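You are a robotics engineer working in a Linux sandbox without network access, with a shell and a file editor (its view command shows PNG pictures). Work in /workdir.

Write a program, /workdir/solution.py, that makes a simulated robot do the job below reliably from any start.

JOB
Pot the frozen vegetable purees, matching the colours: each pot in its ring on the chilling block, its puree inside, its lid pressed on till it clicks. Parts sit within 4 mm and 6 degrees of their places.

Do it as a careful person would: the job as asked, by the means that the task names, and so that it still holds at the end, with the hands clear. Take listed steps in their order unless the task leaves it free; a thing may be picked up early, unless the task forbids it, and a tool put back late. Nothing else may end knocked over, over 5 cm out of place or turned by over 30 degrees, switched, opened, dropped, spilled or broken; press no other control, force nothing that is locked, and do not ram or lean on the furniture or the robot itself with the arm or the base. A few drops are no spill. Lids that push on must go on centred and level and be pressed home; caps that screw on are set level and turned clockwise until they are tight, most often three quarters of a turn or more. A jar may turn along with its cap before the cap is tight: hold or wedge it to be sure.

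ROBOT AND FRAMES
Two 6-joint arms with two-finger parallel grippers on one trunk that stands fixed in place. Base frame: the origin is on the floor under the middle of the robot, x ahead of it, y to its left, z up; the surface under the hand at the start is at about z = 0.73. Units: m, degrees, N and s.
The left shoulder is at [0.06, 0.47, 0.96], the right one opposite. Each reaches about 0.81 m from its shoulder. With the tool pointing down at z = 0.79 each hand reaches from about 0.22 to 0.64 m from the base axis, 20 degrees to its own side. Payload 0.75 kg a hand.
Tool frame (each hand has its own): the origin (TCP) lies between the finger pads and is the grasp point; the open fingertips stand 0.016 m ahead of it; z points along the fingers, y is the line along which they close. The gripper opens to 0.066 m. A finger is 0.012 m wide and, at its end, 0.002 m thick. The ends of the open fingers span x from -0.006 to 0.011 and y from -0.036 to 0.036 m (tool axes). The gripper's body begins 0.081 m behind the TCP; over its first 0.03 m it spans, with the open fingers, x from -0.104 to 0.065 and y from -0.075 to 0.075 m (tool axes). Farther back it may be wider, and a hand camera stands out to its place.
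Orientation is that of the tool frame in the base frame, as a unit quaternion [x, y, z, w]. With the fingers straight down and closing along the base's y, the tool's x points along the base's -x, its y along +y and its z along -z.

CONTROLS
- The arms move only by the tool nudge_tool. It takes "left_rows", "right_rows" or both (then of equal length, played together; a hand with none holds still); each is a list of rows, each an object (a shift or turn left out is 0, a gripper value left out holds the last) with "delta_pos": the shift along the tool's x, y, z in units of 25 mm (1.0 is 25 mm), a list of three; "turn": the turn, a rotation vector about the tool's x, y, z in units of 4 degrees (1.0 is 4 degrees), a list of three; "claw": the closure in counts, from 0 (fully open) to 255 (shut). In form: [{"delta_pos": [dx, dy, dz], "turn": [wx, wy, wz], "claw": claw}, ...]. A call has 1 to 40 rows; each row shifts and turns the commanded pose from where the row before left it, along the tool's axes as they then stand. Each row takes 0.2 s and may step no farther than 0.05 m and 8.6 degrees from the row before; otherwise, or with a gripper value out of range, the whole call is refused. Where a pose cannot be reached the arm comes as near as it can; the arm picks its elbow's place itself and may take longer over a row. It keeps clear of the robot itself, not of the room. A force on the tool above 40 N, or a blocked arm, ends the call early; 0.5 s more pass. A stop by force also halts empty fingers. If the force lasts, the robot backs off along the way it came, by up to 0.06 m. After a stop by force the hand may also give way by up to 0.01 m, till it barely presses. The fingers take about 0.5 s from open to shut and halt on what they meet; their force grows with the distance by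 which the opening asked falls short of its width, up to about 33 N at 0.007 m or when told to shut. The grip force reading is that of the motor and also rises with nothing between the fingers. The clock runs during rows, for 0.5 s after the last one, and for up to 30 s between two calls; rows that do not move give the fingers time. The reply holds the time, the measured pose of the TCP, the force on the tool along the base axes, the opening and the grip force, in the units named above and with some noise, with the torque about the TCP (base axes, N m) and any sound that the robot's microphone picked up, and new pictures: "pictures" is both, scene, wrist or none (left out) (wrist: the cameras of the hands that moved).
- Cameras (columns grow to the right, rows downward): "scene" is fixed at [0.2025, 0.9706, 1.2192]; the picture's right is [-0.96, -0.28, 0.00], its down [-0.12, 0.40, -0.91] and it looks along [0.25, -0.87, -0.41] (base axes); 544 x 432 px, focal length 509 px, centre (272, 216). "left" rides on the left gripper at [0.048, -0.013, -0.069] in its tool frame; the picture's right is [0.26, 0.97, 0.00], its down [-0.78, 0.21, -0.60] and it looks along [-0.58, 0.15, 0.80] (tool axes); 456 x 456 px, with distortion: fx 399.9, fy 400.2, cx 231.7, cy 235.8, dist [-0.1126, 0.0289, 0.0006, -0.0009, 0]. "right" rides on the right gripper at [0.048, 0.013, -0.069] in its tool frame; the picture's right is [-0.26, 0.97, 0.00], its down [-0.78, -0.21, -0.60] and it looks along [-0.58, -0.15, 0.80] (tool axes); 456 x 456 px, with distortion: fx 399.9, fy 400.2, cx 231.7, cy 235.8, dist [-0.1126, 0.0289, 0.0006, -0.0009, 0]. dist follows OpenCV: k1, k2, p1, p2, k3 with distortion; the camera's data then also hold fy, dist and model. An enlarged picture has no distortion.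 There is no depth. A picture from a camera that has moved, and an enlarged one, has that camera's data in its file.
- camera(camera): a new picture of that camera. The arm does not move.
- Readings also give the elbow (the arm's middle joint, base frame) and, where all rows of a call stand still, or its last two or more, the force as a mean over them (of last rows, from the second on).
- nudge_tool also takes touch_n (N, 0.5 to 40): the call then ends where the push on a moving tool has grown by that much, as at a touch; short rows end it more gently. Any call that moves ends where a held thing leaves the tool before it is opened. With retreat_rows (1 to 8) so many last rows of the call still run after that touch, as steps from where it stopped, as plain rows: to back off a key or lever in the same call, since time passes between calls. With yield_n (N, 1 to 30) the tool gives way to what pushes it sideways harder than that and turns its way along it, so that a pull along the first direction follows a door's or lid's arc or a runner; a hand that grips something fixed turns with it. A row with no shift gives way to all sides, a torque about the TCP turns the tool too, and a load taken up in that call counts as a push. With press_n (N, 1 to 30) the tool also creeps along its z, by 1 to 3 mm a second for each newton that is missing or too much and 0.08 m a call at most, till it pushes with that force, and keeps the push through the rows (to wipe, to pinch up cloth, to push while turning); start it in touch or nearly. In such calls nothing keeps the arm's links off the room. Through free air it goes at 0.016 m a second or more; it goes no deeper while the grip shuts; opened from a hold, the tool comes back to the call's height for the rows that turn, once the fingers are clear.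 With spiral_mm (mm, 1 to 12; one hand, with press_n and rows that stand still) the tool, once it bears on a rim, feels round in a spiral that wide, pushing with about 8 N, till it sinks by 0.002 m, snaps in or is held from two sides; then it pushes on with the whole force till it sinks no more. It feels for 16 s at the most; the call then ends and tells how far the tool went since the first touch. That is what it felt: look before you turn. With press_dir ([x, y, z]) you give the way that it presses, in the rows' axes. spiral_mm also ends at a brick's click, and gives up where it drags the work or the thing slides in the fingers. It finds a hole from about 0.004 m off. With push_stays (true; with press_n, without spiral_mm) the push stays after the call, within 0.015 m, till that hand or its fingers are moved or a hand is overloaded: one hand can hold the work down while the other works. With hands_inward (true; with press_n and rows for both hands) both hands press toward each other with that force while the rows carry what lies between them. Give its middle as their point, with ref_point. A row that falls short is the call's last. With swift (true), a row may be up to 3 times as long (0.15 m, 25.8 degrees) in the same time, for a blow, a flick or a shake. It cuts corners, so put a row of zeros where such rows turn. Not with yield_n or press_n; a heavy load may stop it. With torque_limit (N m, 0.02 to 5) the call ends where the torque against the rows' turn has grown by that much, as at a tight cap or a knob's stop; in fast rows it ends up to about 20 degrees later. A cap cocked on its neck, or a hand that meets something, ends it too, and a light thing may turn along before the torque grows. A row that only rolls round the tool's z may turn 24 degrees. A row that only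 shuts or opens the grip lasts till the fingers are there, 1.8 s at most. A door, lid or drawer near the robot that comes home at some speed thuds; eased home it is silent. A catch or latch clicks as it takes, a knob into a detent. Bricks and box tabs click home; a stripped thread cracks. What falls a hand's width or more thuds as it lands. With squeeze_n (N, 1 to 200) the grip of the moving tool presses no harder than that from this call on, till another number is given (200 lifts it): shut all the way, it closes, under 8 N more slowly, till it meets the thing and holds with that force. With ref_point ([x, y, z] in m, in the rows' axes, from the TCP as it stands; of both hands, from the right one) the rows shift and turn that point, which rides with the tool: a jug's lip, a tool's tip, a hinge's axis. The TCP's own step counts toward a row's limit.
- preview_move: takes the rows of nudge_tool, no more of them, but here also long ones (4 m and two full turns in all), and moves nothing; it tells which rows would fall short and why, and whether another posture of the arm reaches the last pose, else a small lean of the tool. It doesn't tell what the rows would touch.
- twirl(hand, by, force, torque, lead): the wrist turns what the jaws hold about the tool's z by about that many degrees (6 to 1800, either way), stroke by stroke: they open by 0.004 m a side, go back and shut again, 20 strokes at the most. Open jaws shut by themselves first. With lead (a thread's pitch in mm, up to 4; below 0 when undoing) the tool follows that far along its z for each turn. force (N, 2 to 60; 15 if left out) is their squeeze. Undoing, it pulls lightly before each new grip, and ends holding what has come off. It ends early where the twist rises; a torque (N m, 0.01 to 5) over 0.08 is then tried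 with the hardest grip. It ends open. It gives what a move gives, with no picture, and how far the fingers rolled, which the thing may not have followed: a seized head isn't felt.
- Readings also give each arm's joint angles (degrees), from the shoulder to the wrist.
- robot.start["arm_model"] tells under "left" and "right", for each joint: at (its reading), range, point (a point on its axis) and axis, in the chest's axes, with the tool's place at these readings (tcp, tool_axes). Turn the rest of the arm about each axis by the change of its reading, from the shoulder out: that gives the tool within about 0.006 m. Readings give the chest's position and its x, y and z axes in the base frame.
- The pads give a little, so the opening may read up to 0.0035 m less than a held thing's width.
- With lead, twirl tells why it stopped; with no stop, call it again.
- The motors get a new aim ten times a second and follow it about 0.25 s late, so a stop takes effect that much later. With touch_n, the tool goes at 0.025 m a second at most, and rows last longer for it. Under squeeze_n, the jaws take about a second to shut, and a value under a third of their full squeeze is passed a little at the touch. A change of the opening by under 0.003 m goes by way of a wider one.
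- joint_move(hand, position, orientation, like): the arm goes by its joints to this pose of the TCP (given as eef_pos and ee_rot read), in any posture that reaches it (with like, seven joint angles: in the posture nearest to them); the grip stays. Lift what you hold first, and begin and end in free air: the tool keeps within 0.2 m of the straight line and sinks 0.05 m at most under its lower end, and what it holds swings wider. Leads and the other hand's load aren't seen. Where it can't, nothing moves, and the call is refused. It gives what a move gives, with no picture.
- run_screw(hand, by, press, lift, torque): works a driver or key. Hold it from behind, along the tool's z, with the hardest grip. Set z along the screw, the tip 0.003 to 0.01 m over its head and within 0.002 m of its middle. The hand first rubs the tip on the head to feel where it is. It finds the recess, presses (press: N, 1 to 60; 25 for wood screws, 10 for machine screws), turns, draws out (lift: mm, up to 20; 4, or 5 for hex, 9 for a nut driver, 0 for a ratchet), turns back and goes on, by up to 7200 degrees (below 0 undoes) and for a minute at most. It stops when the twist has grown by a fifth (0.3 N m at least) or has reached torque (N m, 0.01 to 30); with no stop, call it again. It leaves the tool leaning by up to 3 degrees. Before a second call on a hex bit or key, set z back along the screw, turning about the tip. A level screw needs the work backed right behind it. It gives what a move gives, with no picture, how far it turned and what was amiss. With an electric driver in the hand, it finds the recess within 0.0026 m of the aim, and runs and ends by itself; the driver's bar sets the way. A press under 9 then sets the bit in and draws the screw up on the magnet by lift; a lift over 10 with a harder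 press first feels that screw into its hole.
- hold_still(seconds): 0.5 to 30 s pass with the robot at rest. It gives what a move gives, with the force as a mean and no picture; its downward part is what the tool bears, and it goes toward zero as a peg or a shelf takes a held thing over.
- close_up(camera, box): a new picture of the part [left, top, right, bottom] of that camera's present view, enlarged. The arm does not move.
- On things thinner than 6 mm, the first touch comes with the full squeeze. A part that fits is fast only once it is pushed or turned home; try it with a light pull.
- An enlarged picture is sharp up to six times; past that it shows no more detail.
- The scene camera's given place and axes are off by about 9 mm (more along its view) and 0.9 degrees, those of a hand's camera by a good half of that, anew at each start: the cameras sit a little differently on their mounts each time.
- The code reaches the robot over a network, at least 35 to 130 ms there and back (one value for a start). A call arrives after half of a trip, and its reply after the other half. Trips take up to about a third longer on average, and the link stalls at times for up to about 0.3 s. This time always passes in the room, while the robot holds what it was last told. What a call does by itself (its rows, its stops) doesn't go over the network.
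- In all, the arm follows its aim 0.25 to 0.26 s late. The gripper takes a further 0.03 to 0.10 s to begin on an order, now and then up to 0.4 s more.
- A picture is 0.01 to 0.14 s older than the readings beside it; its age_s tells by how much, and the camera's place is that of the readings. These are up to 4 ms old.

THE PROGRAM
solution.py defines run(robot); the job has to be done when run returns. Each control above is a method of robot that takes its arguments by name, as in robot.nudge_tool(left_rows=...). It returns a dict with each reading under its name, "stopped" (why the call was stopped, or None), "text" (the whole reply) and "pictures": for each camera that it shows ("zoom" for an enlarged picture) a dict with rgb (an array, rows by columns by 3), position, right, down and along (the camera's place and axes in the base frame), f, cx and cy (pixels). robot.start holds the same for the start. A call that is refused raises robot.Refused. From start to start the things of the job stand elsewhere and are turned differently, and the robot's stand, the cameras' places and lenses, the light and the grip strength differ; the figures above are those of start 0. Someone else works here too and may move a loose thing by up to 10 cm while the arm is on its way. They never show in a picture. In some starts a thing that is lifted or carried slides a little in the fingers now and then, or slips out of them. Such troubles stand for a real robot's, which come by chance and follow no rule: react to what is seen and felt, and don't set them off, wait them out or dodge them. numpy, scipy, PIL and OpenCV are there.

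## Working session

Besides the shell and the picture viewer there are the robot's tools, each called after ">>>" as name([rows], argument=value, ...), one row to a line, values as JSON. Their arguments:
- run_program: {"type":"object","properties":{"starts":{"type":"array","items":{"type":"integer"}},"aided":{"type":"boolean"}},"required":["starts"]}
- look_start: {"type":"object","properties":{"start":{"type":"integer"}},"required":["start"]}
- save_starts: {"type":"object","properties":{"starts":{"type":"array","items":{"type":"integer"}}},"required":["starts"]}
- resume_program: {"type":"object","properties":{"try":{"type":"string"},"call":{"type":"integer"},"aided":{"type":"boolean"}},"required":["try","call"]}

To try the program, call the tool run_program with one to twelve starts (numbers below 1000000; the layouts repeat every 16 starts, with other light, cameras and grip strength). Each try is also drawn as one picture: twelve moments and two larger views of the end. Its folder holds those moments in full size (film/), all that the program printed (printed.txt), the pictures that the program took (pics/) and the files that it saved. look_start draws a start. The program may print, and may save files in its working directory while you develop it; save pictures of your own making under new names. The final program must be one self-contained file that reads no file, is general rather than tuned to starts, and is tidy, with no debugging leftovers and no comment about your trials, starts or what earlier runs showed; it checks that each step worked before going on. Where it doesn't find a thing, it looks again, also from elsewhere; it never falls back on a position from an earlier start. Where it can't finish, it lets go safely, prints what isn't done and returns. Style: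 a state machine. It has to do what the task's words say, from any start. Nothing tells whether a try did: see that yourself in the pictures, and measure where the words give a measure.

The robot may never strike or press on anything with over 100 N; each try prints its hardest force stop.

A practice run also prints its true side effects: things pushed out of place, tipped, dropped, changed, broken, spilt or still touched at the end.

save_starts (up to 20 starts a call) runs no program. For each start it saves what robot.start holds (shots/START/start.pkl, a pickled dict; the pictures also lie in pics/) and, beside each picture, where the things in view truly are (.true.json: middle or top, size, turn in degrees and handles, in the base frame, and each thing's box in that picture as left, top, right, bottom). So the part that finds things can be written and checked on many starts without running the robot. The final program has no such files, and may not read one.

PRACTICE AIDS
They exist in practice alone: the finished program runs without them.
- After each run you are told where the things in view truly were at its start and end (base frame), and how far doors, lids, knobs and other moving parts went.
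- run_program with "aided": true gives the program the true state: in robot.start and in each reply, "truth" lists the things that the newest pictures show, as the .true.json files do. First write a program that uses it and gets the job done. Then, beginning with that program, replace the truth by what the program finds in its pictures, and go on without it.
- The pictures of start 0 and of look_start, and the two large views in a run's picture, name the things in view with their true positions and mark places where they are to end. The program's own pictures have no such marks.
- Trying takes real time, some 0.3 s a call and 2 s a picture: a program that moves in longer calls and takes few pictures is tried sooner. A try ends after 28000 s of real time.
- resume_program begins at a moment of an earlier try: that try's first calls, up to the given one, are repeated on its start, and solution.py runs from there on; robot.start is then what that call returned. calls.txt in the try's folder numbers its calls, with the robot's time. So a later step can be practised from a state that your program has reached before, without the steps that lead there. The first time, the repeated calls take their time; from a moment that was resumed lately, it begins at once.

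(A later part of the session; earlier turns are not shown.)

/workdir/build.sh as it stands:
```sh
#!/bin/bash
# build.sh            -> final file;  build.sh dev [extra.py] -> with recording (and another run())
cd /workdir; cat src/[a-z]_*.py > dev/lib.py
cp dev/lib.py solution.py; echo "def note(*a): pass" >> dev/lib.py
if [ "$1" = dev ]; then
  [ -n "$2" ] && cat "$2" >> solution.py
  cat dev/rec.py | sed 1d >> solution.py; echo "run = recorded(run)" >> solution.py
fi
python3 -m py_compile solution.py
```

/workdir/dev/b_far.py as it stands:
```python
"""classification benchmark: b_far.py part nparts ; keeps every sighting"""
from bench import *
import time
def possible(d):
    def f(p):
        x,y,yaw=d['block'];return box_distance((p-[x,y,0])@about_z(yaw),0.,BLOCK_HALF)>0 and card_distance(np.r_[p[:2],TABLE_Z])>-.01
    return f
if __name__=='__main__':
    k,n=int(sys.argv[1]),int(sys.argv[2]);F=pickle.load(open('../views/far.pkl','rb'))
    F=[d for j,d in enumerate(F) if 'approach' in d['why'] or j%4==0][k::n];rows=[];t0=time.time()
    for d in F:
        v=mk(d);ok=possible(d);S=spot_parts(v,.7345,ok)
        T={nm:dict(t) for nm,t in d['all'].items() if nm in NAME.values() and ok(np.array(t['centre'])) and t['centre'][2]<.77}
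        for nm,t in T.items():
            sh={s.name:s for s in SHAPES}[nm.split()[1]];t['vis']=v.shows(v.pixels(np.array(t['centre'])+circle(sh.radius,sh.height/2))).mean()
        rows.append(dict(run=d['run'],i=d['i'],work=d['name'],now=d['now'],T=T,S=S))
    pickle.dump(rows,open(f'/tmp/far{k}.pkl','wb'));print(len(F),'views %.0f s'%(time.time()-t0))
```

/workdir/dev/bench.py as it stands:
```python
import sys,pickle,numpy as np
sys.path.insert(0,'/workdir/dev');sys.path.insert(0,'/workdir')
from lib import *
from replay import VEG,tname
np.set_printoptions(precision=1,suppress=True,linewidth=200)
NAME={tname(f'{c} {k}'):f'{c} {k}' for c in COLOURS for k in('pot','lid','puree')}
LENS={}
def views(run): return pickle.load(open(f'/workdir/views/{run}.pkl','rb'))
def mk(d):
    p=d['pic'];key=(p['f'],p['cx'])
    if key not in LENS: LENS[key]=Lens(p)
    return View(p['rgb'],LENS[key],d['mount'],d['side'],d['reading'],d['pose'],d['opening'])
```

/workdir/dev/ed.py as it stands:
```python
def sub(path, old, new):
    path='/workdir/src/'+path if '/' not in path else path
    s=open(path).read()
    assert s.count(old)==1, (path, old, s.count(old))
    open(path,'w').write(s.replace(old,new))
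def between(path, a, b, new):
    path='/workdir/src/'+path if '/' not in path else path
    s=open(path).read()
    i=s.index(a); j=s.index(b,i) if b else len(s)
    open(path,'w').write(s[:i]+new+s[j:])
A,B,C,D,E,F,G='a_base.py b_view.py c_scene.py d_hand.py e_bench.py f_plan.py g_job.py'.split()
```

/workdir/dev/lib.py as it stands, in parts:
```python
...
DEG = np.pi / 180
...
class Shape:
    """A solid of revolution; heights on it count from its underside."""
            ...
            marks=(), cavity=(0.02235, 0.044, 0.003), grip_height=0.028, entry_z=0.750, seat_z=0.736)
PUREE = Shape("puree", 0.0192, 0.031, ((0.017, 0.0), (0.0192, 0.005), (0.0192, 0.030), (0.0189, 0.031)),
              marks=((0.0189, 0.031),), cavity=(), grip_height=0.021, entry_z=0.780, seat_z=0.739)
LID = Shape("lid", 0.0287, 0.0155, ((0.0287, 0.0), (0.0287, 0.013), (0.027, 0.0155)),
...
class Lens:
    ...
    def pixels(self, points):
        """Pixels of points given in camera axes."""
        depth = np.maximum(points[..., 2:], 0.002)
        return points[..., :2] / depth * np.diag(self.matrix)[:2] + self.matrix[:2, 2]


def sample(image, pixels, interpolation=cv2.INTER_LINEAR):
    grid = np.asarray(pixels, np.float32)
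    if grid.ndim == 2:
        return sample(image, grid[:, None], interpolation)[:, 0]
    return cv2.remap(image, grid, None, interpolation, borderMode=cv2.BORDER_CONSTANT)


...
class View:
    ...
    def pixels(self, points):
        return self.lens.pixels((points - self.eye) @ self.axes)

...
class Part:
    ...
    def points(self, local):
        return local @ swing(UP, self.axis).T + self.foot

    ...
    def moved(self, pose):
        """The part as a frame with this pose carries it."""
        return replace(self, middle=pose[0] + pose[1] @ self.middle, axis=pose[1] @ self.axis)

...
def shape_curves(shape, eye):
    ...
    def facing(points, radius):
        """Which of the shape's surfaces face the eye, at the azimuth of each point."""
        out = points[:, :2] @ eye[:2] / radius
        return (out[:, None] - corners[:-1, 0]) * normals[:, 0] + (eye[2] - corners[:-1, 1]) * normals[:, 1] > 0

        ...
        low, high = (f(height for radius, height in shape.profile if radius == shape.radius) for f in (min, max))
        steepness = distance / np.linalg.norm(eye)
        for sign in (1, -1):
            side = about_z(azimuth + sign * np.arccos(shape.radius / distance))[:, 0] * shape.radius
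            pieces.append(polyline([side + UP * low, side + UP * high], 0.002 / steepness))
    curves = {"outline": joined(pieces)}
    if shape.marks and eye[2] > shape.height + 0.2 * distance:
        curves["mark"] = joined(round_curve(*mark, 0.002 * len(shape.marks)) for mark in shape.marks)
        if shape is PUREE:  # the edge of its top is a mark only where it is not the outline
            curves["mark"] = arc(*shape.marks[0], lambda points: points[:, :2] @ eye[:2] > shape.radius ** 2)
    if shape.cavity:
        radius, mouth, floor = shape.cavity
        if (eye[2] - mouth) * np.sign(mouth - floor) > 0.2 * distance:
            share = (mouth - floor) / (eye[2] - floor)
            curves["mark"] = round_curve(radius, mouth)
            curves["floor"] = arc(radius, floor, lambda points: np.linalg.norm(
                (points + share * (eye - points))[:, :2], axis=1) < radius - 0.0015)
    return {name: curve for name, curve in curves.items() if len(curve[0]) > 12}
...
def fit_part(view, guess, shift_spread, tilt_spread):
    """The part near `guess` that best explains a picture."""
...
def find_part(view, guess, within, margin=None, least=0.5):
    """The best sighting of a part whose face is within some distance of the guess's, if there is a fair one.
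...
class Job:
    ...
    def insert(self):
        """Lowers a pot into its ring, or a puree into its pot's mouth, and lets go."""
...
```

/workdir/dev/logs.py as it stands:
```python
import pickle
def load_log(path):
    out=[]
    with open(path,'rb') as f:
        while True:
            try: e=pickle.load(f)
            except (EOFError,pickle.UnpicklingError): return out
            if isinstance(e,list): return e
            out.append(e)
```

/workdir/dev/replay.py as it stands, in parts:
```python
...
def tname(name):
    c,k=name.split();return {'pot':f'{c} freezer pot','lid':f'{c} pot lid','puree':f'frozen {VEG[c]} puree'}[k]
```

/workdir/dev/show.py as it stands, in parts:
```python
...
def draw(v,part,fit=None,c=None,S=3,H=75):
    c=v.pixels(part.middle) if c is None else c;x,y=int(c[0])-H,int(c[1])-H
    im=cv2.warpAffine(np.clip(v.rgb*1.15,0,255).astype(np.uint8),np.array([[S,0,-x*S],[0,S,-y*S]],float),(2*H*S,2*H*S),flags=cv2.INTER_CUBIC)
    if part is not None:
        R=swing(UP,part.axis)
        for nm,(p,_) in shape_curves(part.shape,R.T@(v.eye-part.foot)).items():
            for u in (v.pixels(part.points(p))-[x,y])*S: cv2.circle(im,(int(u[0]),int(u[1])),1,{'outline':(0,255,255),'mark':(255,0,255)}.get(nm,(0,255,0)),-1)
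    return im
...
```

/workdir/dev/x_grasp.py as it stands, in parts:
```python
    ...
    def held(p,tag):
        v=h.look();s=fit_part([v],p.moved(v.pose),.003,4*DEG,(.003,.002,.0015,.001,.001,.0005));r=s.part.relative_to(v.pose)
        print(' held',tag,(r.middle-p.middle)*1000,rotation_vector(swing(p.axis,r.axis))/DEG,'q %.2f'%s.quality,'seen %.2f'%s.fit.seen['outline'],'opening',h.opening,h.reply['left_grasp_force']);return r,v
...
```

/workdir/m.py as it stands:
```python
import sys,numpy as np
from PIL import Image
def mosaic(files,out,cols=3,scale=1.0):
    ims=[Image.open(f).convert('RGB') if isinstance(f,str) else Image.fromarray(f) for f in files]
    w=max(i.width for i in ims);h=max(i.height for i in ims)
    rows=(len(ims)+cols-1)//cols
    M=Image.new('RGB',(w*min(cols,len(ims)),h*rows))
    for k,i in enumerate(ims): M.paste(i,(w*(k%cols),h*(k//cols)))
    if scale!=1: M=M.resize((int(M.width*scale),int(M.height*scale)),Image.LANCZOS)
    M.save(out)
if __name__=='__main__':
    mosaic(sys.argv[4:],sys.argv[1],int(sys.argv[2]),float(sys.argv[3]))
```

View /workdir/v/a.png

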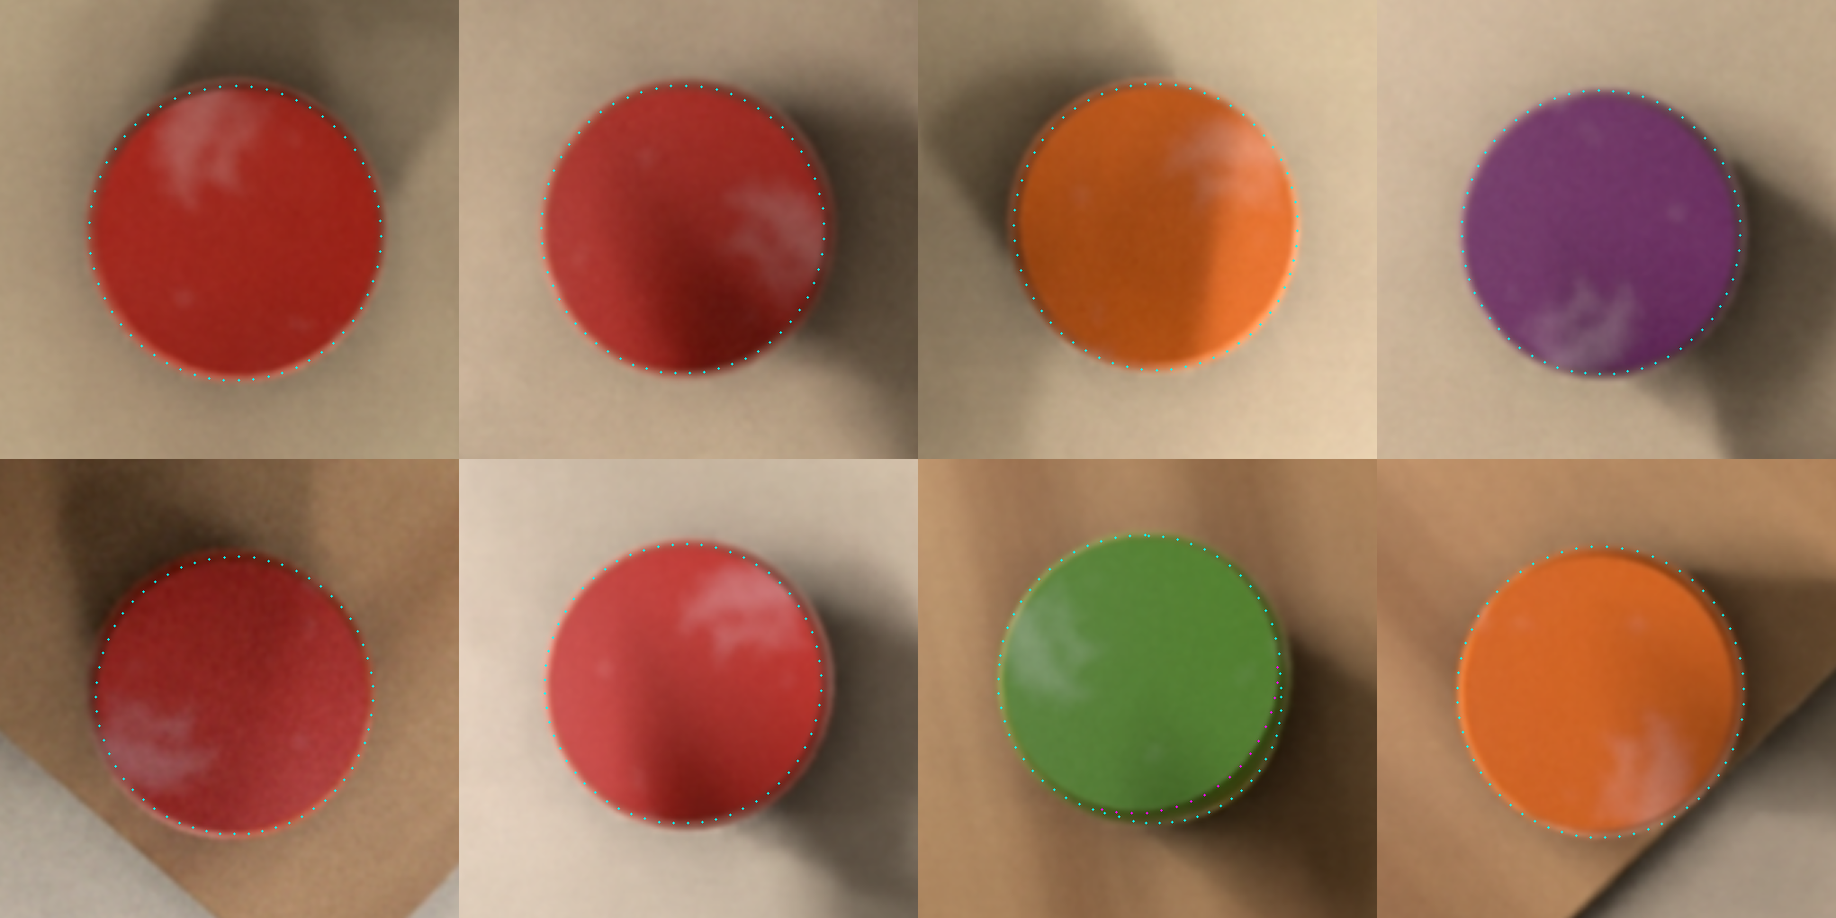

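```bash
cd /workdir/dev; cat > t_pu2.py <<'E'
from show import *
ims=[];ims2=[]
for run in ('016_start5','016_start9'):
    V=views(run);n=0
    for i,d in V.items():
        if not d['name'].endswith('puree'): continue
        t={t['name']:t for t in d['truth']}.get(tname(d['name']))
        if not t or t['tilt']>2: continue
        v=mk(d)
        if d['why'].startswith('grasp') and n<3:
            s=find_part(v,Part(PUREE,np.array(t['centre'])),.01);n+=1
            top=s.part.top;r=np.arange(.014,.023,.00005);a=np.linspace(0,2*np.pi,900)
            P=top+np.stack([r[:,None]*np.cos(a),r[:,None]*np.sin(a),0*r[:,None]*a],-1)
            im=np.clip(sample(v.rgb,v.pixels(P))*1.3,0,255).astype(np.uint8)
            for k in range(0,len(r),20): im[k,::12]=255
            ims.append(im)
        if d['why'].startswith('observe/approach') and len(ims2)<8:
            ims2.append(draw(v,None,c=v.pixels(np.array(t['centre'])),S=4,H=56))
mosaic(ims,'../v/a.png',2,1);mosaic(ims2,'../v/b.png',4,1)
print(set(d['why'] for d in V.values()))
E
python3 t_pu2.py
```

```text
{'observe/look_at_seat', 'check_hold/grasp', 'grasp/run', 'run/<module>', 'check_hold/take_aim', 'observe/approach'}
```

View /workdir/v/a.png

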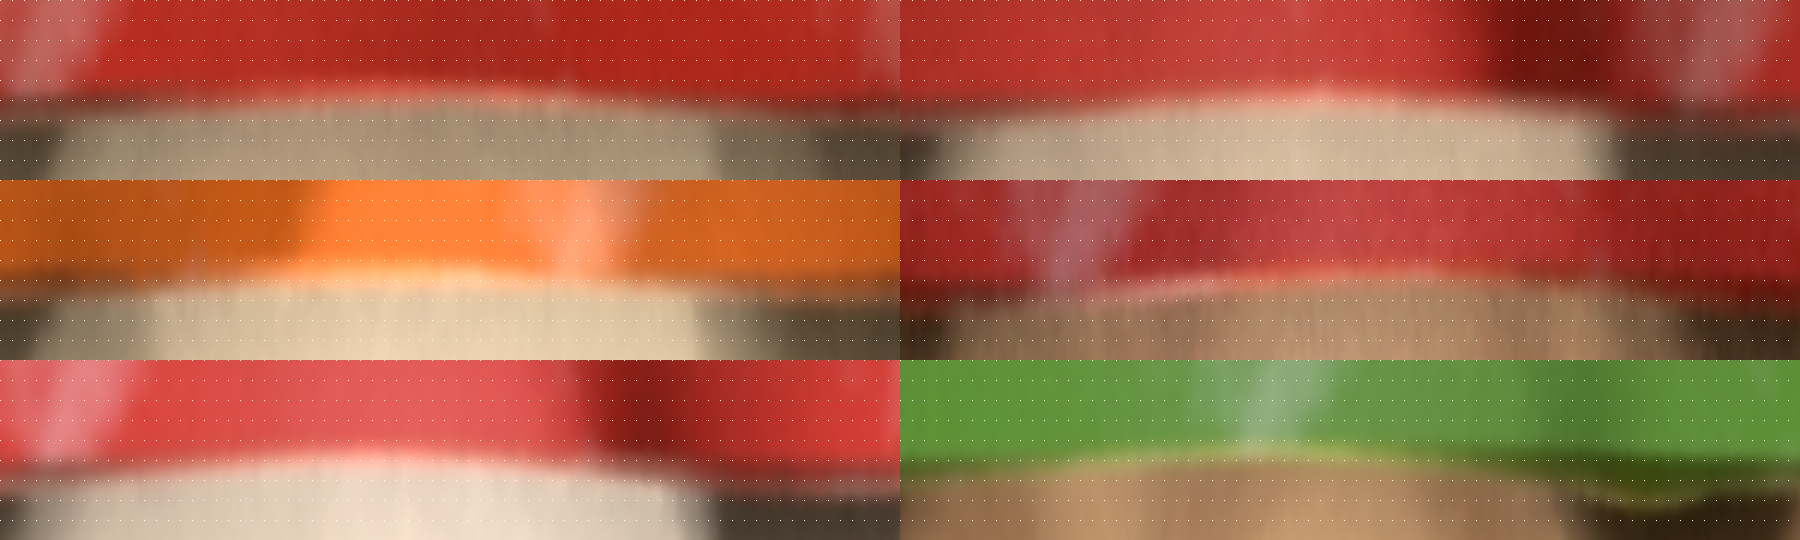

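View /workdir/v/b.png

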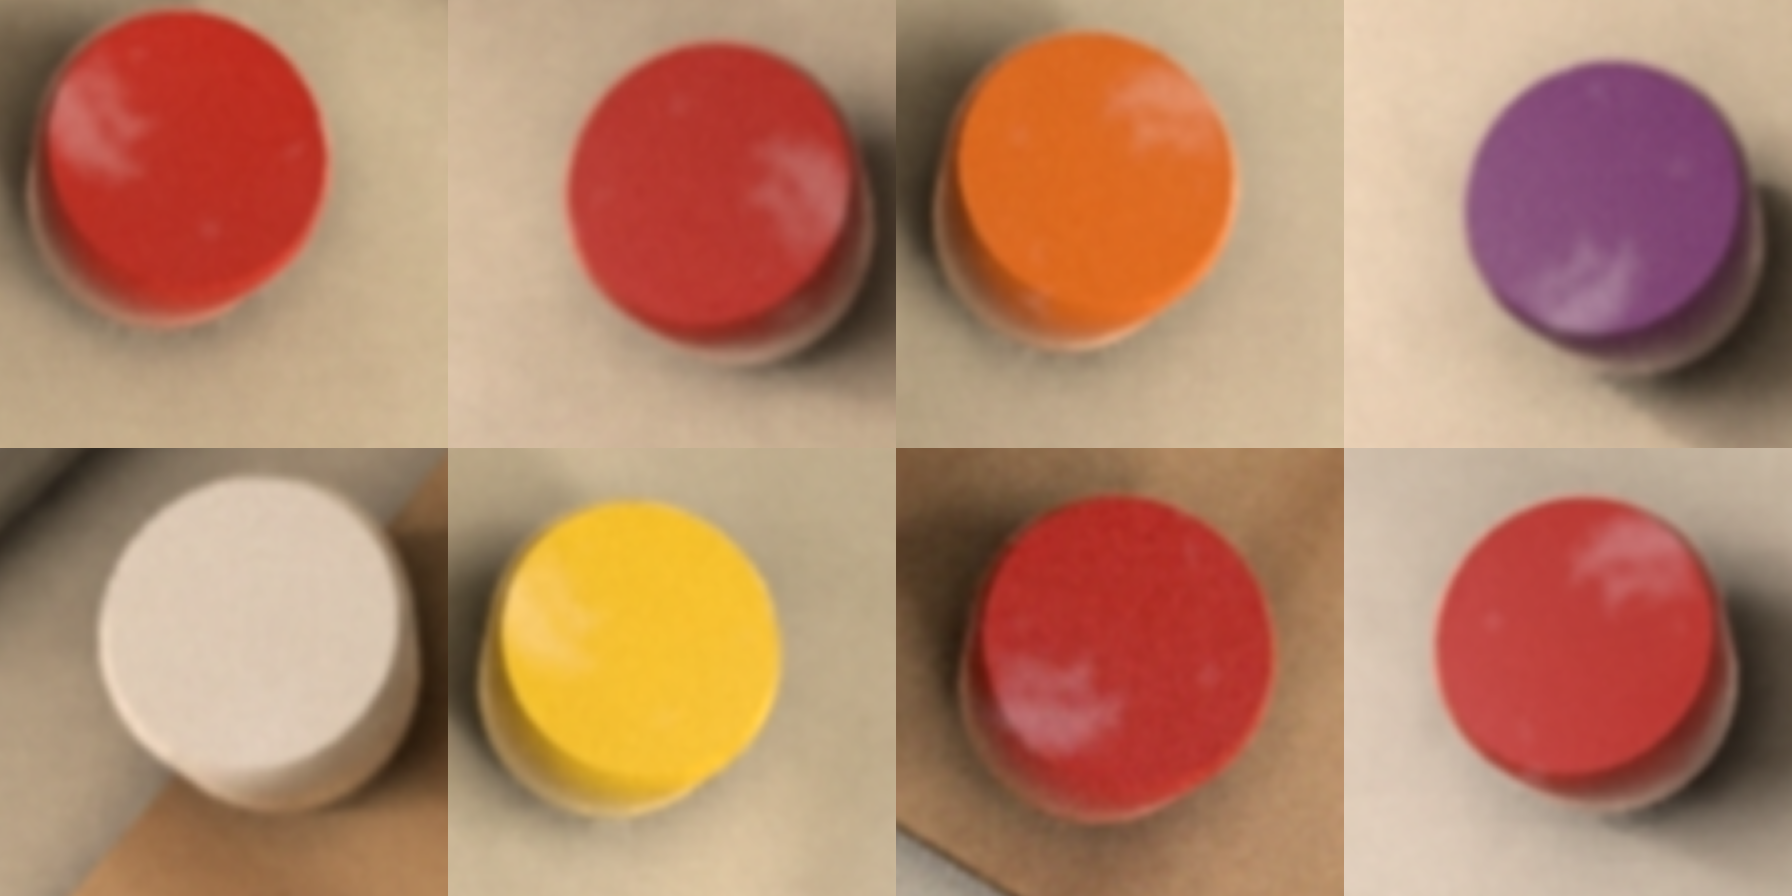

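```bash
cd /workdir/dev; (python3 dump.py 016_start0 ; python3 dump.py 016_start10) & (python3 dump.py 016_start11; python3 dump.py 016_start13); wait; cat > t_pu3.py <<'E'
from show import *
import lib
S=[]
for run in ('016_start5','016_start9','016_start0','016_start10','016_start11','016_start13'):
    V=views(run)
    for i,d in V.items():
        if not d['name'].endswith('puree'): continue
        t={t['name']:t for t in d['truth']}.get(tname(d['name']))
        if not t or t['tilt']>2 or not d['why'].startswith(('grasp','observe/approach')): continue
        v=mk(d);s=find_part(v,Part(PUREE,np.array(t['centre'])),.014)
        if s: S.append((v,s.part.middle,np.array(t['centre']),d['why'][0]))
print(len(S))
def score(rt,R,h1,h0,rb):
    sh=replace(PUREE,radius=R,profile=((rb,0.),(R,h0),(R,h1),(rt,.031)),marks=((rt,.031),));lib.PUREE=sh
    out={'g':[],'o':[]}
    for v,c,t,k in S:
        s=fit_part(v,Part(sh,c),.006,.5*DEG);out[k].append([s.fit.evidence,s.quality,(s.part.middle-t)[2]*1000])
    return [np.r_[np.mean(out[k],0),np.std(out[k],0)[2]] for k in 'og']
np.set_printoptions(precision=2)
for p in [(.0189,.0192,.030,.005,.017)]+[(rt,.0194,h1,h0,rb) for rt in(.0175,.018,.0185) for h1 in(.029,.025,.018,.008) for h0,rb in((.005,.017),(.003,.0185))]:
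    print(np.array(p)*1000,*score(*p))
E
python3 t_pu3.py
```

```text
016_start11 135
016_start0 164
016_start13 137
016_start10 166
75
[18.9 19.2 30.   5.  17. ] [39.83  0.78 -4.55  1.58] [29.09  0.85 -1.66  2.16]
[17.5 19.4 29.   5.  17. ] [40.32  0.78 -1.86  2.07] [30.24  0.86 -1.97  2.12]
[17.5 19.4 29.   3.  18.5] [35.33  0.66 -2.92  2.23] [30.24  0.86 -1.97  2.12]
[17.5 19.4 25.   5.  17. ] [32.8   0.62  2.93  1.98] [29.15  0.84  1.77  2.14]
[17.5 19.4 25.   3.  18.5] [29.9   0.51  1.6   1.98] [29.12  0.84  1.77  2.14]
[17.5 19.4 18.   5.  17. ] [28.6   0.66  3.55  2.26] [24.37  0.79  5.94  2.57]
[17.5 19.4 18.   3.  18.5] [24.3   0.52  2.08  2.42] [24.36  0.79  5.92  2.58]
[17.5 19.4  8.   5.  17. ] [28.34  0.7   3.54  2.28] [23.49  0.79  7.76  2.79]
[17.5 19.4  8.   3.  18.5] [22.97  0.55  2.2   2.05] [23.49  0.79  7.75  2.79]
[18.  19.4 29.   5.  17. ] [45.36  0.87 -2.46  1.94] [30.53  0.87 -1.97  2.12]
[18.  19.4 29.   3.  18.5] [43.41  0.85 -2.95  0.96] [30.55  0.87 -1.98  2.12]
[18.  19.4 25.   5.  17. ] [41.68  0.86  0.77  1.92] [29.05  0.85  1.67  2.16]
[18.  19.4 25.   3.  18.5] [41.06  0.86  0.36  0.85] [29.03  0.85  1.66  2.16]
[18.  19.4 18.   5.  17. ] [37.98  0.83  0.93  1.02] [26.45  0.83  4.21  2.41]
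[18.  19.4 18.   3.  18.5] [37.36  0.82  0.24  0.89] [26.41  0.83  4.21  2.41]
[18.  19.4  8.   5.  17. ] [37.7   0.84  0.88  0.88] [26.6   0.85  5.28  2.46]
[18.  19.4  8.   3.  18.5] [36.55  0.83  0.12  0.87] [26.56  0.85  5.28  2.46]
[18.5 19.4 29.   5.  17. ] [45.5   0.85 -3.44  1.67] [30.52  0.87 -1.99  2.12]
[18.5 19.4 29.   3.  18.5] [45.42  0.86 -4.01  0.91] [30.56  0.87 -2.    2.12]
[18.5 19.4 25.   5.  17. ] [41.57  0.84 -2.62  1.67] [27.61  0.83  0.71  2.27]
[18.5 19.4 25.   3.  18.5] [41.46  0.84 -3.15  0.82] [27.58  0.83  0.7   2.27]
[18.5 19.4 18.   5.  17. ] [40.15  0.83 -2.68  1.64] [27.95  0.86  1.87  2.28]
[18.5 19.4 18.   3.  18.5] [40.23  0.84 -3.23  0.81] [27.93  0.86  1.87  2.28]
[18.5 19.4  8.   5.  17. ] [39.93  0.85 -2.52  0.82] [27.27  0.84  2.12  2.21]
[18.5 19.4  8.   3.  18.5] [39.43  0.85 -3.31  0.8 ] [27.3   0.84  2.11  2.23]
```

```bash
cd /workdir/dev; sed -i 's/^for p in .*/for p in [(rt,R,h1,h0,rb) for rt in(.018,.0182) for R in (.0192,.0195) for h1 in(.0285,.027) for h0,rb in((.004,.018),(.003,.0185),(.0015,.0183))]:/' t_pu3.py; python3 t_pu3.py
```

```text
75
[18.  19.2 28.5  4.  18. ] [44.64  0.86 -0.42  1.92] [29.35  0.86 -0.22  2.22]
[18.  19.2 28.5  3.  18.5] [43.75  0.86 -0.83  1.97] [29.4   0.86 -0.22  2.23]
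[18.  19.2 28.5  1.5 18.3] [42.16  0.85 -1.04  0.94] [29.34  0.86 -0.22  2.23]
[18.  19.2 27.   4.  18. ] [43.8   0.86  0.9   1.89] [28.99  0.85  1.26  2.14]
[18.  19.2 27.   3.  18.5] [43.3   0.86  0.56  1.97] [28.94  0.85  1.25  2.14]
[18.  19.2 27.   1.5 18.3] [41.56  0.86  0.36  0.89] [28.96  0.85  1.24  2.14]
[18.  19.5 28.5  4.  18. ] [44.58  0.86 -2.81  2.  ] [30.51  0.87 -2.22  2.12]
[18.  19.5 28.5  3.  18.5] [43.21  0.85 -2.9   1.  ] [30.48  0.87 -2.21  2.12]
[18.  19.5 28.5  1.5 18.3] [40.26  0.79 -3.47  1.06] [30.46  0.87 -2.22  2.13]
[18.  19.5 27.   4.  18. ] [43.43  0.85 -0.6   1.95] [30.53  0.87 -0.72  2.13]
[18.  19.5 27.   3.  18.5] [42.6   0.84 -0.72  1.03] [30.5   0.87 -0.73  2.13]
[18.  19.5 27.   1.5 18.3] [39.72  0.8  -1.27  1.15] [30.32  0.87 -0.74  2.13]
[18.2 19.2 28.5  4.  18. ] [44.32  0.86 -0.92  1.83] [29.3   0.86 -0.23  2.22]
[18.2 19.2 28.5  3.  18.5] [44.    0.86 -1.3   1.9 ] [29.36  0.86 -0.23  2.23]
[18.2 19.2 28.5  1.5 18.3] [43.08  0.86 -1.53  0.9 ] [29.28  0.86 -0.23  2.23]
[18.2 19.2 27.   4.  18. ] [43.14  0.86 -0.39  1.85] [28.66  0.85  1.22  2.15]
[18.2 19.2 27.   3.  18.5] [42.43  0.85 -0.74  1.91] [28.68  0.85  1.22  2.16]
[18.2 19.2 27.   1.5 18.3] [41.37  0.85 -0.94  0.82] [28.64  0.85  1.22  2.16]
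[18.2 19.5 28.5  4.  18. ] [45.33  0.87 -2.88  0.95] [30.53  0.87 -2.22  2.12]
[18.2 19.5 28.5  3.  18.5] [44.54  0.86 -3.26  0.93] [30.48  0.87 -2.22  2.12]
[18.2 19.5 28.5  1.5 18.3] [42.82  0.85 -3.79  0.97] [30.45  0.87 -2.23  2.13]
[18.2 19.5 27.   4.  18. ] [44.56  0.87 -1.21  0.88] [30.51  0.87 -0.73  2.13]
[18.2 19.5 27.   3.  18.5] [44.37  0.87 -1.54  0.91] [30.51  0.87 -0.74  2.13]
[18.2 19.5 27.   1.5 18.3] [42.39  0.85 -2.01  0.98] [30.5   0.87 -0.74  2.13]
```

```bash
cd /workdir/dev; cat > /tmp/e1.py <<'E'
import sys; sys.path.insert(0,'/workdir/dev')
from ed import *
sub(A,'''PUREE = Shape("puree", 0.0192, 0.031, ((0.017, 0.0), (0.0192, 0.005), (0.0192, 0.030), (0.0189, 0.031)),
              marks=((0.0189, 0.031),),''','''PUREE = Shape("puree", 0.0195, 0.031, ((0.018, 0.0), (0.0195, 0.004), (0.0195, 0.0265), (0.0181, 0.031)),
              marks=((0.0181, 0.031),),''')
sub(C,'''lambda points: points[:, :2] @ eye[:2] > shape.radius ** 2)''','''lambda points: facing(points, shape.marks[0][0])[:, -2])''')
E
python3 /tmp/e1.py; cd ..; ./build.sh dev; cd dev; sed -i 's/^for p in .*/for p in [(rt,R,h1,h0,rb) for rt in(.0179,.0181,.0183) for R in (.0195,) for h1 in(.0275,.0265,.0255) for h0,rb in((.004,.018),)]:/' t_pu3.py; python3 t_pu3.py; python3 r_seat.py
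```

```text
77
[17.9 19.5 27.5  4.  18. ] [53.66  0.82  0.1   1.  ] [33.84  0.64  1.55  0.78]
[17.9 19.5 26.5  4.  18. ] [47.9   0.81  0.92  1.01] [37.26  0.68  2.41  0.85]
[17.9 19.5 25.5  4.  18. ] [44.58  0.8   1.32  0.96] [44.18  0.75  3.29  0.98]
[18.1 19.5 27.5  4.  18. ] [54.08  0.83 -0.58  0.95] [38.19  0.69  1.35  0.85]
[18.1 19.5 26.5  4.  18. ] [48.63  0.81 -0.02  0.94] [43.7   0.75  2.03  0.97]
[18.1 19.5 25.5  4.  18. ] [45.44  0.8   0.13  0.88] [46.87  0.79  2.64  1.03]
[18.3 19.5 27.5  4.  18. ] [51.59  0.83 -1.53  0.94] [41.01  0.72  0.77  1.02]
[18.3 19.5 26.5  4.  18. ] [47.77  0.82 -1.22  0.87] [45.04  0.76  1.38  1.08]
[18.3 19.5 25.5  4.  18. ] [44.69  0.8  -1.25  0.84] [42.68  0.77  1.97  1.19]
none art0.pkl 353
pot 36 [-0.11 -0.02  1.28  0.32 -0.02 18.51] [0.47 0.56 0.43 0.45 0.56 0.41]
puree 36 [-0.29  0.08  0.94  0.04  0.08 19.2 ] [0.62 0.79 0.53 0.58 0.79 0.49]
u 36 [ 0.29 -0.3 ] [0.65 1.2 ]
```

```bash
cd /workdir/dev; sed -i 's/(0.0195, 0.0265)/(0.0195, 0.026)/' ../src/a_base.py; (cd ..; ./build.sh dev); cat > t_pu4.py <<'E'
from show import *
from aimset import PP
np.set_printoptions(precision=2)
O={}
for run in ('016_start5','016_start9','016_start0','016_start10','016_start11','016_start13'):
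    V=views(run)
    for i,d in V.items():
        if not d['name'].endswith('puree'): continue
        t={t['name']:t for t in d['truth']}.get(tname(d['name']))
        if not t or d['why'].startswith('observe/look'): continue
        v=mk(d);g=Part(PUREE,np.array(t['centre']))
        if d['held']: g=Part(PUREE,*d['held']).moved(v.pose)
        elif t['tilt']>2: continue
        s=find_part(v,g,.014,least=0)
        O.setdefault(d['why'],[]).append(np.r_[s.quality,s.fit.evidence,(s.part.middle-t['centre'])[2]*1000])
for k,A in O.items(): A=np.array(A);print(k,len(A),'q',np.sort(A[:,0])[:5],np.median(A[:,0]).round(2),'ev',np.sort(A[:,1])[:3],'z',np.median(A[:,2]).round(1),A[:,2].std().round(1))
E
python3 t_pu4.py
```

```text
observe/approach 40 q [0.55 0.64 0.68 0.75 0.76] 0.82 ev [21.23 32.23 36.29] z 0.1 1.6
grasp/run 40 q [0.51 0.52 0.57 0.58 0.59] 0.77 ev [19.79 20.48 24.28] z 2.2 1.2
check_hold/grasp 42 q [0.41 0.47 0.53 0.55 0.58] 0.79 ev [12.77 13.92 18.01] z 1.3 1.0
check_hold/take_aim 87 q [0.54 0.59 0.61 0.63 0.63] 0.8 ev [18.05 18.76 20.15] z 1.6 1.1
observe/search 1 q [0.79] 0.79 ev [45.39] z 1.1 0.0
```

```bash
cd /workdir/dev; cat > /tmp/e1.py <<'E'
import sys; sys.path.insert(0,'/workdir/dev')
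from ed import *
sub(C,'''lambda points: facing(points, shape.marks[0][0])[:, -2])''','''lambda points: points[:, :2] @ eye[:2] > shape.radius ** 2)''')
sub(C,'''# the edge of its top is a mark only where it is not the outline''','''# the edge of its top stands out only against its near side''')
E
python3 /tmp/e1.py; (cd ..; ./build.sh dev); python3 t_pu4.py;  sed -i 's/(0.0195, 0.026)/(0.0195, 0.027)/' ../src/a_base.py; (cd ..; ./build.sh dev);python3 t_pu4.py
```

```text
observe/approach 40 q [0.51 0.65 0.72 0.73 0.74] 0.88 ev [17.5  33.81 34.08] z -0.5 1.8
grasp/run 40 q [0.67 0.7  0.7  0.74 0.74] 0.84 ev [18.43 20.02 21.95] z -0.2 2.1
check_hold/grasp 42 q [0.63 0.63 0.69 0.8  0.82] 0.92 ev [15.18 15.48 20.48] z 0.4 1.2
check_hold/take_aim 87 q [0.66 0.69 0.7  0.7  0.7 ] 0.91 ev [14.44 14.99 15.09] z 1.0 1.3
observe/search 1 q [0.9] 0.9 ev [45.92] z 0.2 0.0
observe/approach 40 q [0.49 0.69 0.73 0.74 0.75] 0.88 ev [16.57 31.85 34.79] z -0.9 1.9
grasp/run 40 q [0.69 0.72 0.74 0.75 0.75] 0.85 ev [20.   22.7  22.78] z -0.8 2.2
check_hold/grasp 42 q [0.74 0.77 0.79 0.81 0.81] 0.96 ev [17.11 20.39 21.13] z 0.1 1.2
check_hold/take_aim 87 q [0.52 0.64 0.67 0.67 0.67] 0.91 ev [ 8.56 13.46 14.71] z 0.6 1.3
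observe/search 1 q [0.9] 0.9 ev [47.35] z 0.1 0.0
```

```bash
cd /workdir/dev; sed -i 's/(0.0195, 0.027)/(0.0195, 0.0265)/' ../src/a_base.py; (cd ..; ./build.sh dev); cat > r_slip.py <<'E'
"""every moment at which the opening collapses under a hold"""
from replay import *
import glob
for f in sorted(glob.glob('/workdir/runs/%s*/log.pkl'%(sys.argv[1] if len(sys.argv)>1 else ''))):
    log=load_log(f);held={};n=0;T=0
    for i,(name,k,r) in enumerate(log):
        if not isinstance(r,dict) or 'time' not in r: continue
        for s in('left','right'):
            rows=k.get(s+'_rows') or [];cl=[x['claw'] for x in rows if 'claw' in x];op=r[s+'_opening'];p=np.array(r[s+'_eef_pos'])
            if cl and cl[-1]==255 and op>.02: held[s]=(r['time'],p,op,i);n+=1
            elif cl and cl[-1]<200 and s in held: T+=r['time']-held.pop(s)[0]
            elif s in held and (abs(op-held[s][2])>.006 or 'left' in str(r['stopped'])):
                t0,p0,o0,i0=held.pop(s);print('   ',f[14:-8],'call',i,'grasp#',n,'after %.1f s, %d calls'%(r['time']-t0,i-i0),'moved',(p-p0)*1000,'opening',o0,op,str(r['stopped'])[:70],r.get('heard'))
    if n>3: print(f[14:-8],n,'grasps, %.0f s held'%T)
E
python3 r_slip.py
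```

```text
Traceback (most recent call last):
  File "/workdir/dev/r_slip.py", line 6, in <module>
    for i,(name,k,r) in enumerate(log):
          ^^^^^^^^^^
ValueError: not enough values to unpack (expected 3, got 2)
```

```bash
cd /workdir; grep -h '!!!' runs/016*/notes.txt | sed 's/\[[0-9]*\] !!! //' | sed 's/^[a-z]* //' | cut -c1-110 | sort | uniq -c | sort -rn | head -40; for r in 0 3 12; do grep -h ' hold ' runs/016_start$r/notes.txt | python3 -c "
import sys,re,numpy as np
for l in sys.stdin:
    m=re.match(r'\[(\d+)\]\s+hold \[(.*)\] (\S+) (\S+)',l);v=np.array(m[2].split(),float)
    if np.linalg.norm(v)>5 or float(m[3])>6: print($r,l.strip())"; done
```

```text
     25 lid, press: it did not click
     14 lid, carry: it cannot be set down as it is held
     10 All six pots are filled and their lids have clicked.
      6 pot, insert: it does not go down all the way
      4 lid, find_block: the block does not show
      4 lid, aim: the block is not where it was
      3 purple puree [0.802 0.266 0.735] [0. 0. 1.]
      2 puree, grasp: the part has left the fingers
      2 puree, grasp: stopped in row 8 (left hand): the held thing left the tool; the commanded pose is now the measur
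      2 puree, aim: the part does not show between the fingers
      2 pot, search: it is nowhere to be seen
      2 pot, grasp: it does not show under the hand
      2 lid, search: it is nowhere to be seen
      1 yellow lid [ 0.527 -0.175  0.749] [-0. -0. -1.]
      1 purple puree [0.802 0.267 0.736] [0. 0. 1.]
      1 purple puree [0.802 0.266 0.736] [0. 0. 1.]
      1 purple puree [0.799 0.267 0.746] [0. 0. 1.]
      1 purple puree [0.797 0.268 0.745] [0. 0. 1.]
      1 puree, search: stopped in row 4 (right hand): the arm was blocked (upper arm on something outside); the comman
      1 puree, grasp: it does not show under the hand
      1 puree, aim: the block is not where it was
      1 pot, grasp: the fingers did not close on it
      1 pot, approach: it is not where it was
      1 pot, aim: stopped in row 6 (left hand): the held thing left the tool; the commanded pose is now the measured o
      1 lid, approach: it is not where it was
      1 lid, aim: stopped in row 5 (left hand): the force on the tool passed its limit at 41 N (the readings are from 
      1 Not done: white pot, white puree, orange lid, white lid, yellow lid
      1 Not done: purple puree, orange lid, purple lid
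0 [364]   hold [-2.  -0.9  4.5] 0.16 0.65
0 [421]   hold [-0.4  0.  -2.7] 11.42 0.76
0 [507]   hold [ 0.5 -0.2 -1.6] 12.21 0.87
0 [528]   hold [-1.2 -0.  -0.4] 6.40 0.94
0 [558]   hold [-0.  -0.  -2.3] 13.21 0.98
3 [506]   hold [-3.1  0.6  0.2] 11.10 0.49
3 [508]   hold [ 2.6 -0.4 -1.5] 17.62 0.81
3 [517]   hold [-0.3 -0.8  1.7] 13.05 0.73
3 [578]   hold [-0.  -0.  -1.1] 13.36 0.91
3 [689]   hold [-0.265  0.232  0.469] 6.80 0.81
12 [225]   hold [ 2.9  0.3 -4.3] 0.05 1.00
12 [476]   hold [ 3.6 -6.8  4.4] 0.08 0.73
12 [509]   hold [-0.5 -0.2 -3.9] 25.60 0.79
12 [590]   hold [ 0.3  0.4 -2.4] 21.47 0.74
12 [697]   hold [ 1.4  0.7 -5.6] 23.06 0.81
12 [719]   hold [ 1.6  0.2 -0.7] 9.73 0.91
```

```bash
cd /workdir/dev; python3 r_slip.py 008; python3 r_slip.py 01; cat ../runs/016_start3/notes.txt | sed -n '1,400p' | grep -n -A3 -B8 'white pot, aim' | cut -c1-220
```

```text
011_start4 20 grasps, 386 s held
    014_start0 call 527 grasp# 12 after 2.2 s, 1 calls moved [-2.4 -1.8 84.3] opening 0.0374 0.0 None None
    014_start0 call 780 grasp# 22 after 7.0 s, 5 calls moved [242.6 147.3  66.6] opening 0.0559 0.0 stopped in row 3 (left hand): the held thing left the tool; the comman None
014_start0 41 grasps, 690 s held
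014_start4 23 grasps, 333 s held
014_start7 40 grasps, 521 s held
014_start8 18 grasps, 249 s held
    015_start8 call 16 grasp# 1 after 11.1 s, 8 calls moved [-209.5  -43.3   36.6] opening 0.0558 0.0558 stopped in row 2 (left hand): it sank and bears again, or is held from snap
015_start8 6 grasps, 103 s held
    016_start0 call 140 grasp# 4 after 17.6 s, 13 calls moved [ -55.7 -206.8   -1.4] opening 0.0498 0.05 stopped in row 2 (left hand): it sank and bears again, or is held from None
    016_start0 call 192 grasp# 6 after 20.5 s, 13 calls moved [-191.  -464.7    4.1] opening 0.0498 0.0485 stopped in row 2 (left hand): it sank and bears again, or is held from None
    016_start0 call 322 grasp# 12 after 2.2 s, 1 calls moved [-2.4 -2.4 80.5] opening 0.0374 0.0 None None
    016_start0 call 536 grasp# 20 after 18.8 s, 10 calls moved [243.9 146.6  36.7] opening 0.0568 0.0568 stopped in row 2 (left hand): it sank and bears again, or is held from snap
016_start0 23 grasps, 381 s held
    016_start1 call 131 grasp# 3 after 16.5 s, 12 calls moved [-188.8 -343.1    4.7] opening 0.0484 0.0484 stopped in row 2 (left hand): it sank and bears again, or is held from None
    016_start1 call 559 grasp# 16 after 58.2 s, 28 calls moved [236.6  56.3  40.8] opening 0.0574 0.0571 stopped in row 2 (left hand): it sank and bears again, or is held from None
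016_start1 18 grasps, 311 s held
    016_start10 call 511 grasp# 19 after 16.0 s, 10 calls moved [242.  117.9  35.6] opening 0.0568 0.0566 stopped in row 2 (left hand): it sank and bears again, or is held from snap
    016_start10 call 559 grasp# 21 after 15.4 s, 8 calls moved [249.8 142.3  42.3] opening 0.057 0.0566 stopped in row 2 (left hand): it sank and bears again, or is held from None
016_start10 24 grasps, 425 s held
016_start11 18 grasps, 374 s held
    016_start12 call 380 grasp# 11 after 2.3 s, 1 calls moved [-1.  -2.2 81.9] opening 0.0376 0.0 stopped in row 8 (left hand): the held thing left the tool; the comman None
    016_start12 call 447 grasp# 14 after 2.2 s, 1 calls moved [-2.3 -0.2 73.8] opening 0.0376 0.0 None None
    016_start12 call 459 grasp# 15 after 2.7 s, 1 calls moved [-3.  -0.8 74.3] opening 0.0376 0.0 stopped in row 8 (left hand): the held thing left the tool; the comman None
    016_start12 call 585 grasp# 20 after 14.4 s, 9 calls moved [262.8 -26.4  43.2] opening 0.057 0.0572 stopped in row 2 (left hand): it sank and bears again, or is held from None
    016_start12 call 637 grasp# 21 after 26.5 s, 10 calls moved [213.1 154.2  32.5] opening 0.0572 0.0572 stopped in row 2 (left hand): it sank and bears again, or is held from snap
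016_start12 25 grasps, 394 s held
016_start13 18 grasps, 346 s held
    016_start14 call 133 grasp# 3 after 27.9 s, 19 calls moved [ 132.1 -194.1   -4.4] opening 0.0493 0.0487 stopped in row 2 (left hand): it sank and bears again, or is held from None
    016_start14 call 518 grasp# 18 after 16.7 s, 10 calls moved [260.1 162.5  42.2] opening 0.0566 0.056 stopped in row 2 (left hand): it sank and bears again, or is held from None
016_start14 21 grasps, 343 s held
    016_start2 call 431 grasp# 16 after 44.8 s, 12 calls moved [205.1 158.9  36.1] opening 0.0573 0.0573 stopped in row 2 (left hand): it sank and bears again, or is held from snap
    016_start2 call 472 grasp# 18 after 15.3 s, 8 calls moved [211.3 159.   43.5] opening 0.057 0.0567 stopped in row 2 (left hand): it sank and bears again, or is held from None
    016_start2 call 518 grasp# 19 after 14.2 s, 9 calls moved [219.9  38.5  44.5] opening 0.0567 0.0567 stopped in row 2 (left hand): it sank and bears again, or is held from snap
016_start2 22 grasps, 290 s held
    016_start3 call 154 grasp# 5 after 10.2 s, 5 calls moved [-293.6 -426.5   33.5] opening 0.0485 0.0 stopped in row 6 (left hand): the held thing left the tool; the comman None
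    016_start3 call 573 grasp# 16 after 49.3 s, 18 calls moved [245.3  43.1  42.1] opening 0.0561 0.0559 stopped in row 2 (left hand): it sank and bears again, or is held from None
016_start3 18 grasps, 412 s held
    016_start5 call 132 grasp# 4 after 18.5 s, 16 calls moved [  22.  -203.6   -5. ] opening 0.049 0.0487 stopped in row 2 (left hand): it sank and bears again, or is held from None
    016_start5 call 198 grasp# 6 after 20.4 s, 12 calls moved [-213.4 -359.     4.9] opening 0.0498 0.0498 stopped in row 2 (left hand): it sank and bears again, or is held from None
    016_start5 call 225 grasp# 7 after 17.0 s, 13 calls moved [  45.8 -118.2   -4.8] opening 0.0493 0.049 stopped in row 2 (left hand): it sank and bears again, or is held from None
    016_start5 call 509 grasp# 18 after 19.4 s, 8 calls moved [226.3 132.6  40.9] opening 0.056 0.0557 stopped in row 2 (left hand): it sank and bears again, or is held from None
    016_start5 call 619 grasp# 22 after 11.5 s, 8 calls moved [201.3  30.2  37.5] opening 0.056 0.056 stopped in row 2 (left hand): it sank and bears again, or is held from snap
016_start5 22 grasps, 275 s held
    016_start6 call 66 grasp# 1 after 19.6 s, 13 calls moved [ 112.  -389.3   -3.6] opening 0.0498 0.0498 stopped in row 2 (left hand): it sank and bears again, or is held from None
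    016_start6 call 189 grasp# 6 after 22.9 s, 14 calls moved [ -58.3 -477.6   -2.7] opening 0.0484 0.0484 stopped in row 2 (left hand): it sank and bears again, or is held from None
016_start6 19 grasps, 308 s held
    016_start9 call 117 grasp# 3 after 22.4 s, 14 calls moved [  94.9 -486.6    2. ] opening 0.0484 0.0484 stopped in row 2 (left hand): it sank and bears again, or is held from None
    016_start9 call 208 grasp# 6 after 20.0 s, 15 calls moved [   2.3 -261.5   -3.2] opening 0.0499 0.0499 stopped in row 2 (left hand): it sank and bears again, or is held from None
    016_start9 call 509 grasp# 18 after 34.0 s, 9 calls moved [331.1 127.7  22. ] opening 0.0574 0.0567 stopped in row 2 (left hand): it sank and bears again, or is held from snap
    016_start9 call 565 grasp# 20 after 42.3 s, 18 calls moved [227.9 145.8  38.4] opening 0.0559 0.0559 stopped in row 2 (left hand): it sank and bears again, or is held from snap
016_start9 23 grasps, 315 s held
69-[140] confirm purple pot [ 0.4 -1.   1.1] 0.23 0.67
70-[143] plan white pot [0.782 0.422 0.753] [-0.   0.  -1.6] tilt 0.00 left 2.54 lean 44.00 4.23 True
71-[145]   hover [-0.143  0.149 -0.068] 0.86
72-[147]   steps 2
73-[148]   down [1.1 1.2 1.1] [ -5.9  65.7  46.7  17.9  25.5 160.4]
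74-[151]   hold [-0.617 -0.055  0.319] 0.30 0.85
75-[153]   hold [ 0.8 -0.1 -1.2] 0.66 0.73
76-[153]   block 0.08 1.00 0.36
77:[154] !!! white pot, aim: stopped in row 6 (left hand): the held thing left the tool; the commanded pose is now the measured one
78-[214] !!! white pot, search: it is nowhere to be seen
79-[274] !!! white pot, search: it is nowhere to be seen
80-[279] plan yellow pot [0.739 0.299 0.753] [ 0.468 -0.007 -0.928] tilt 0.00 left 0.69 lean 38.00 -26.13 True
```

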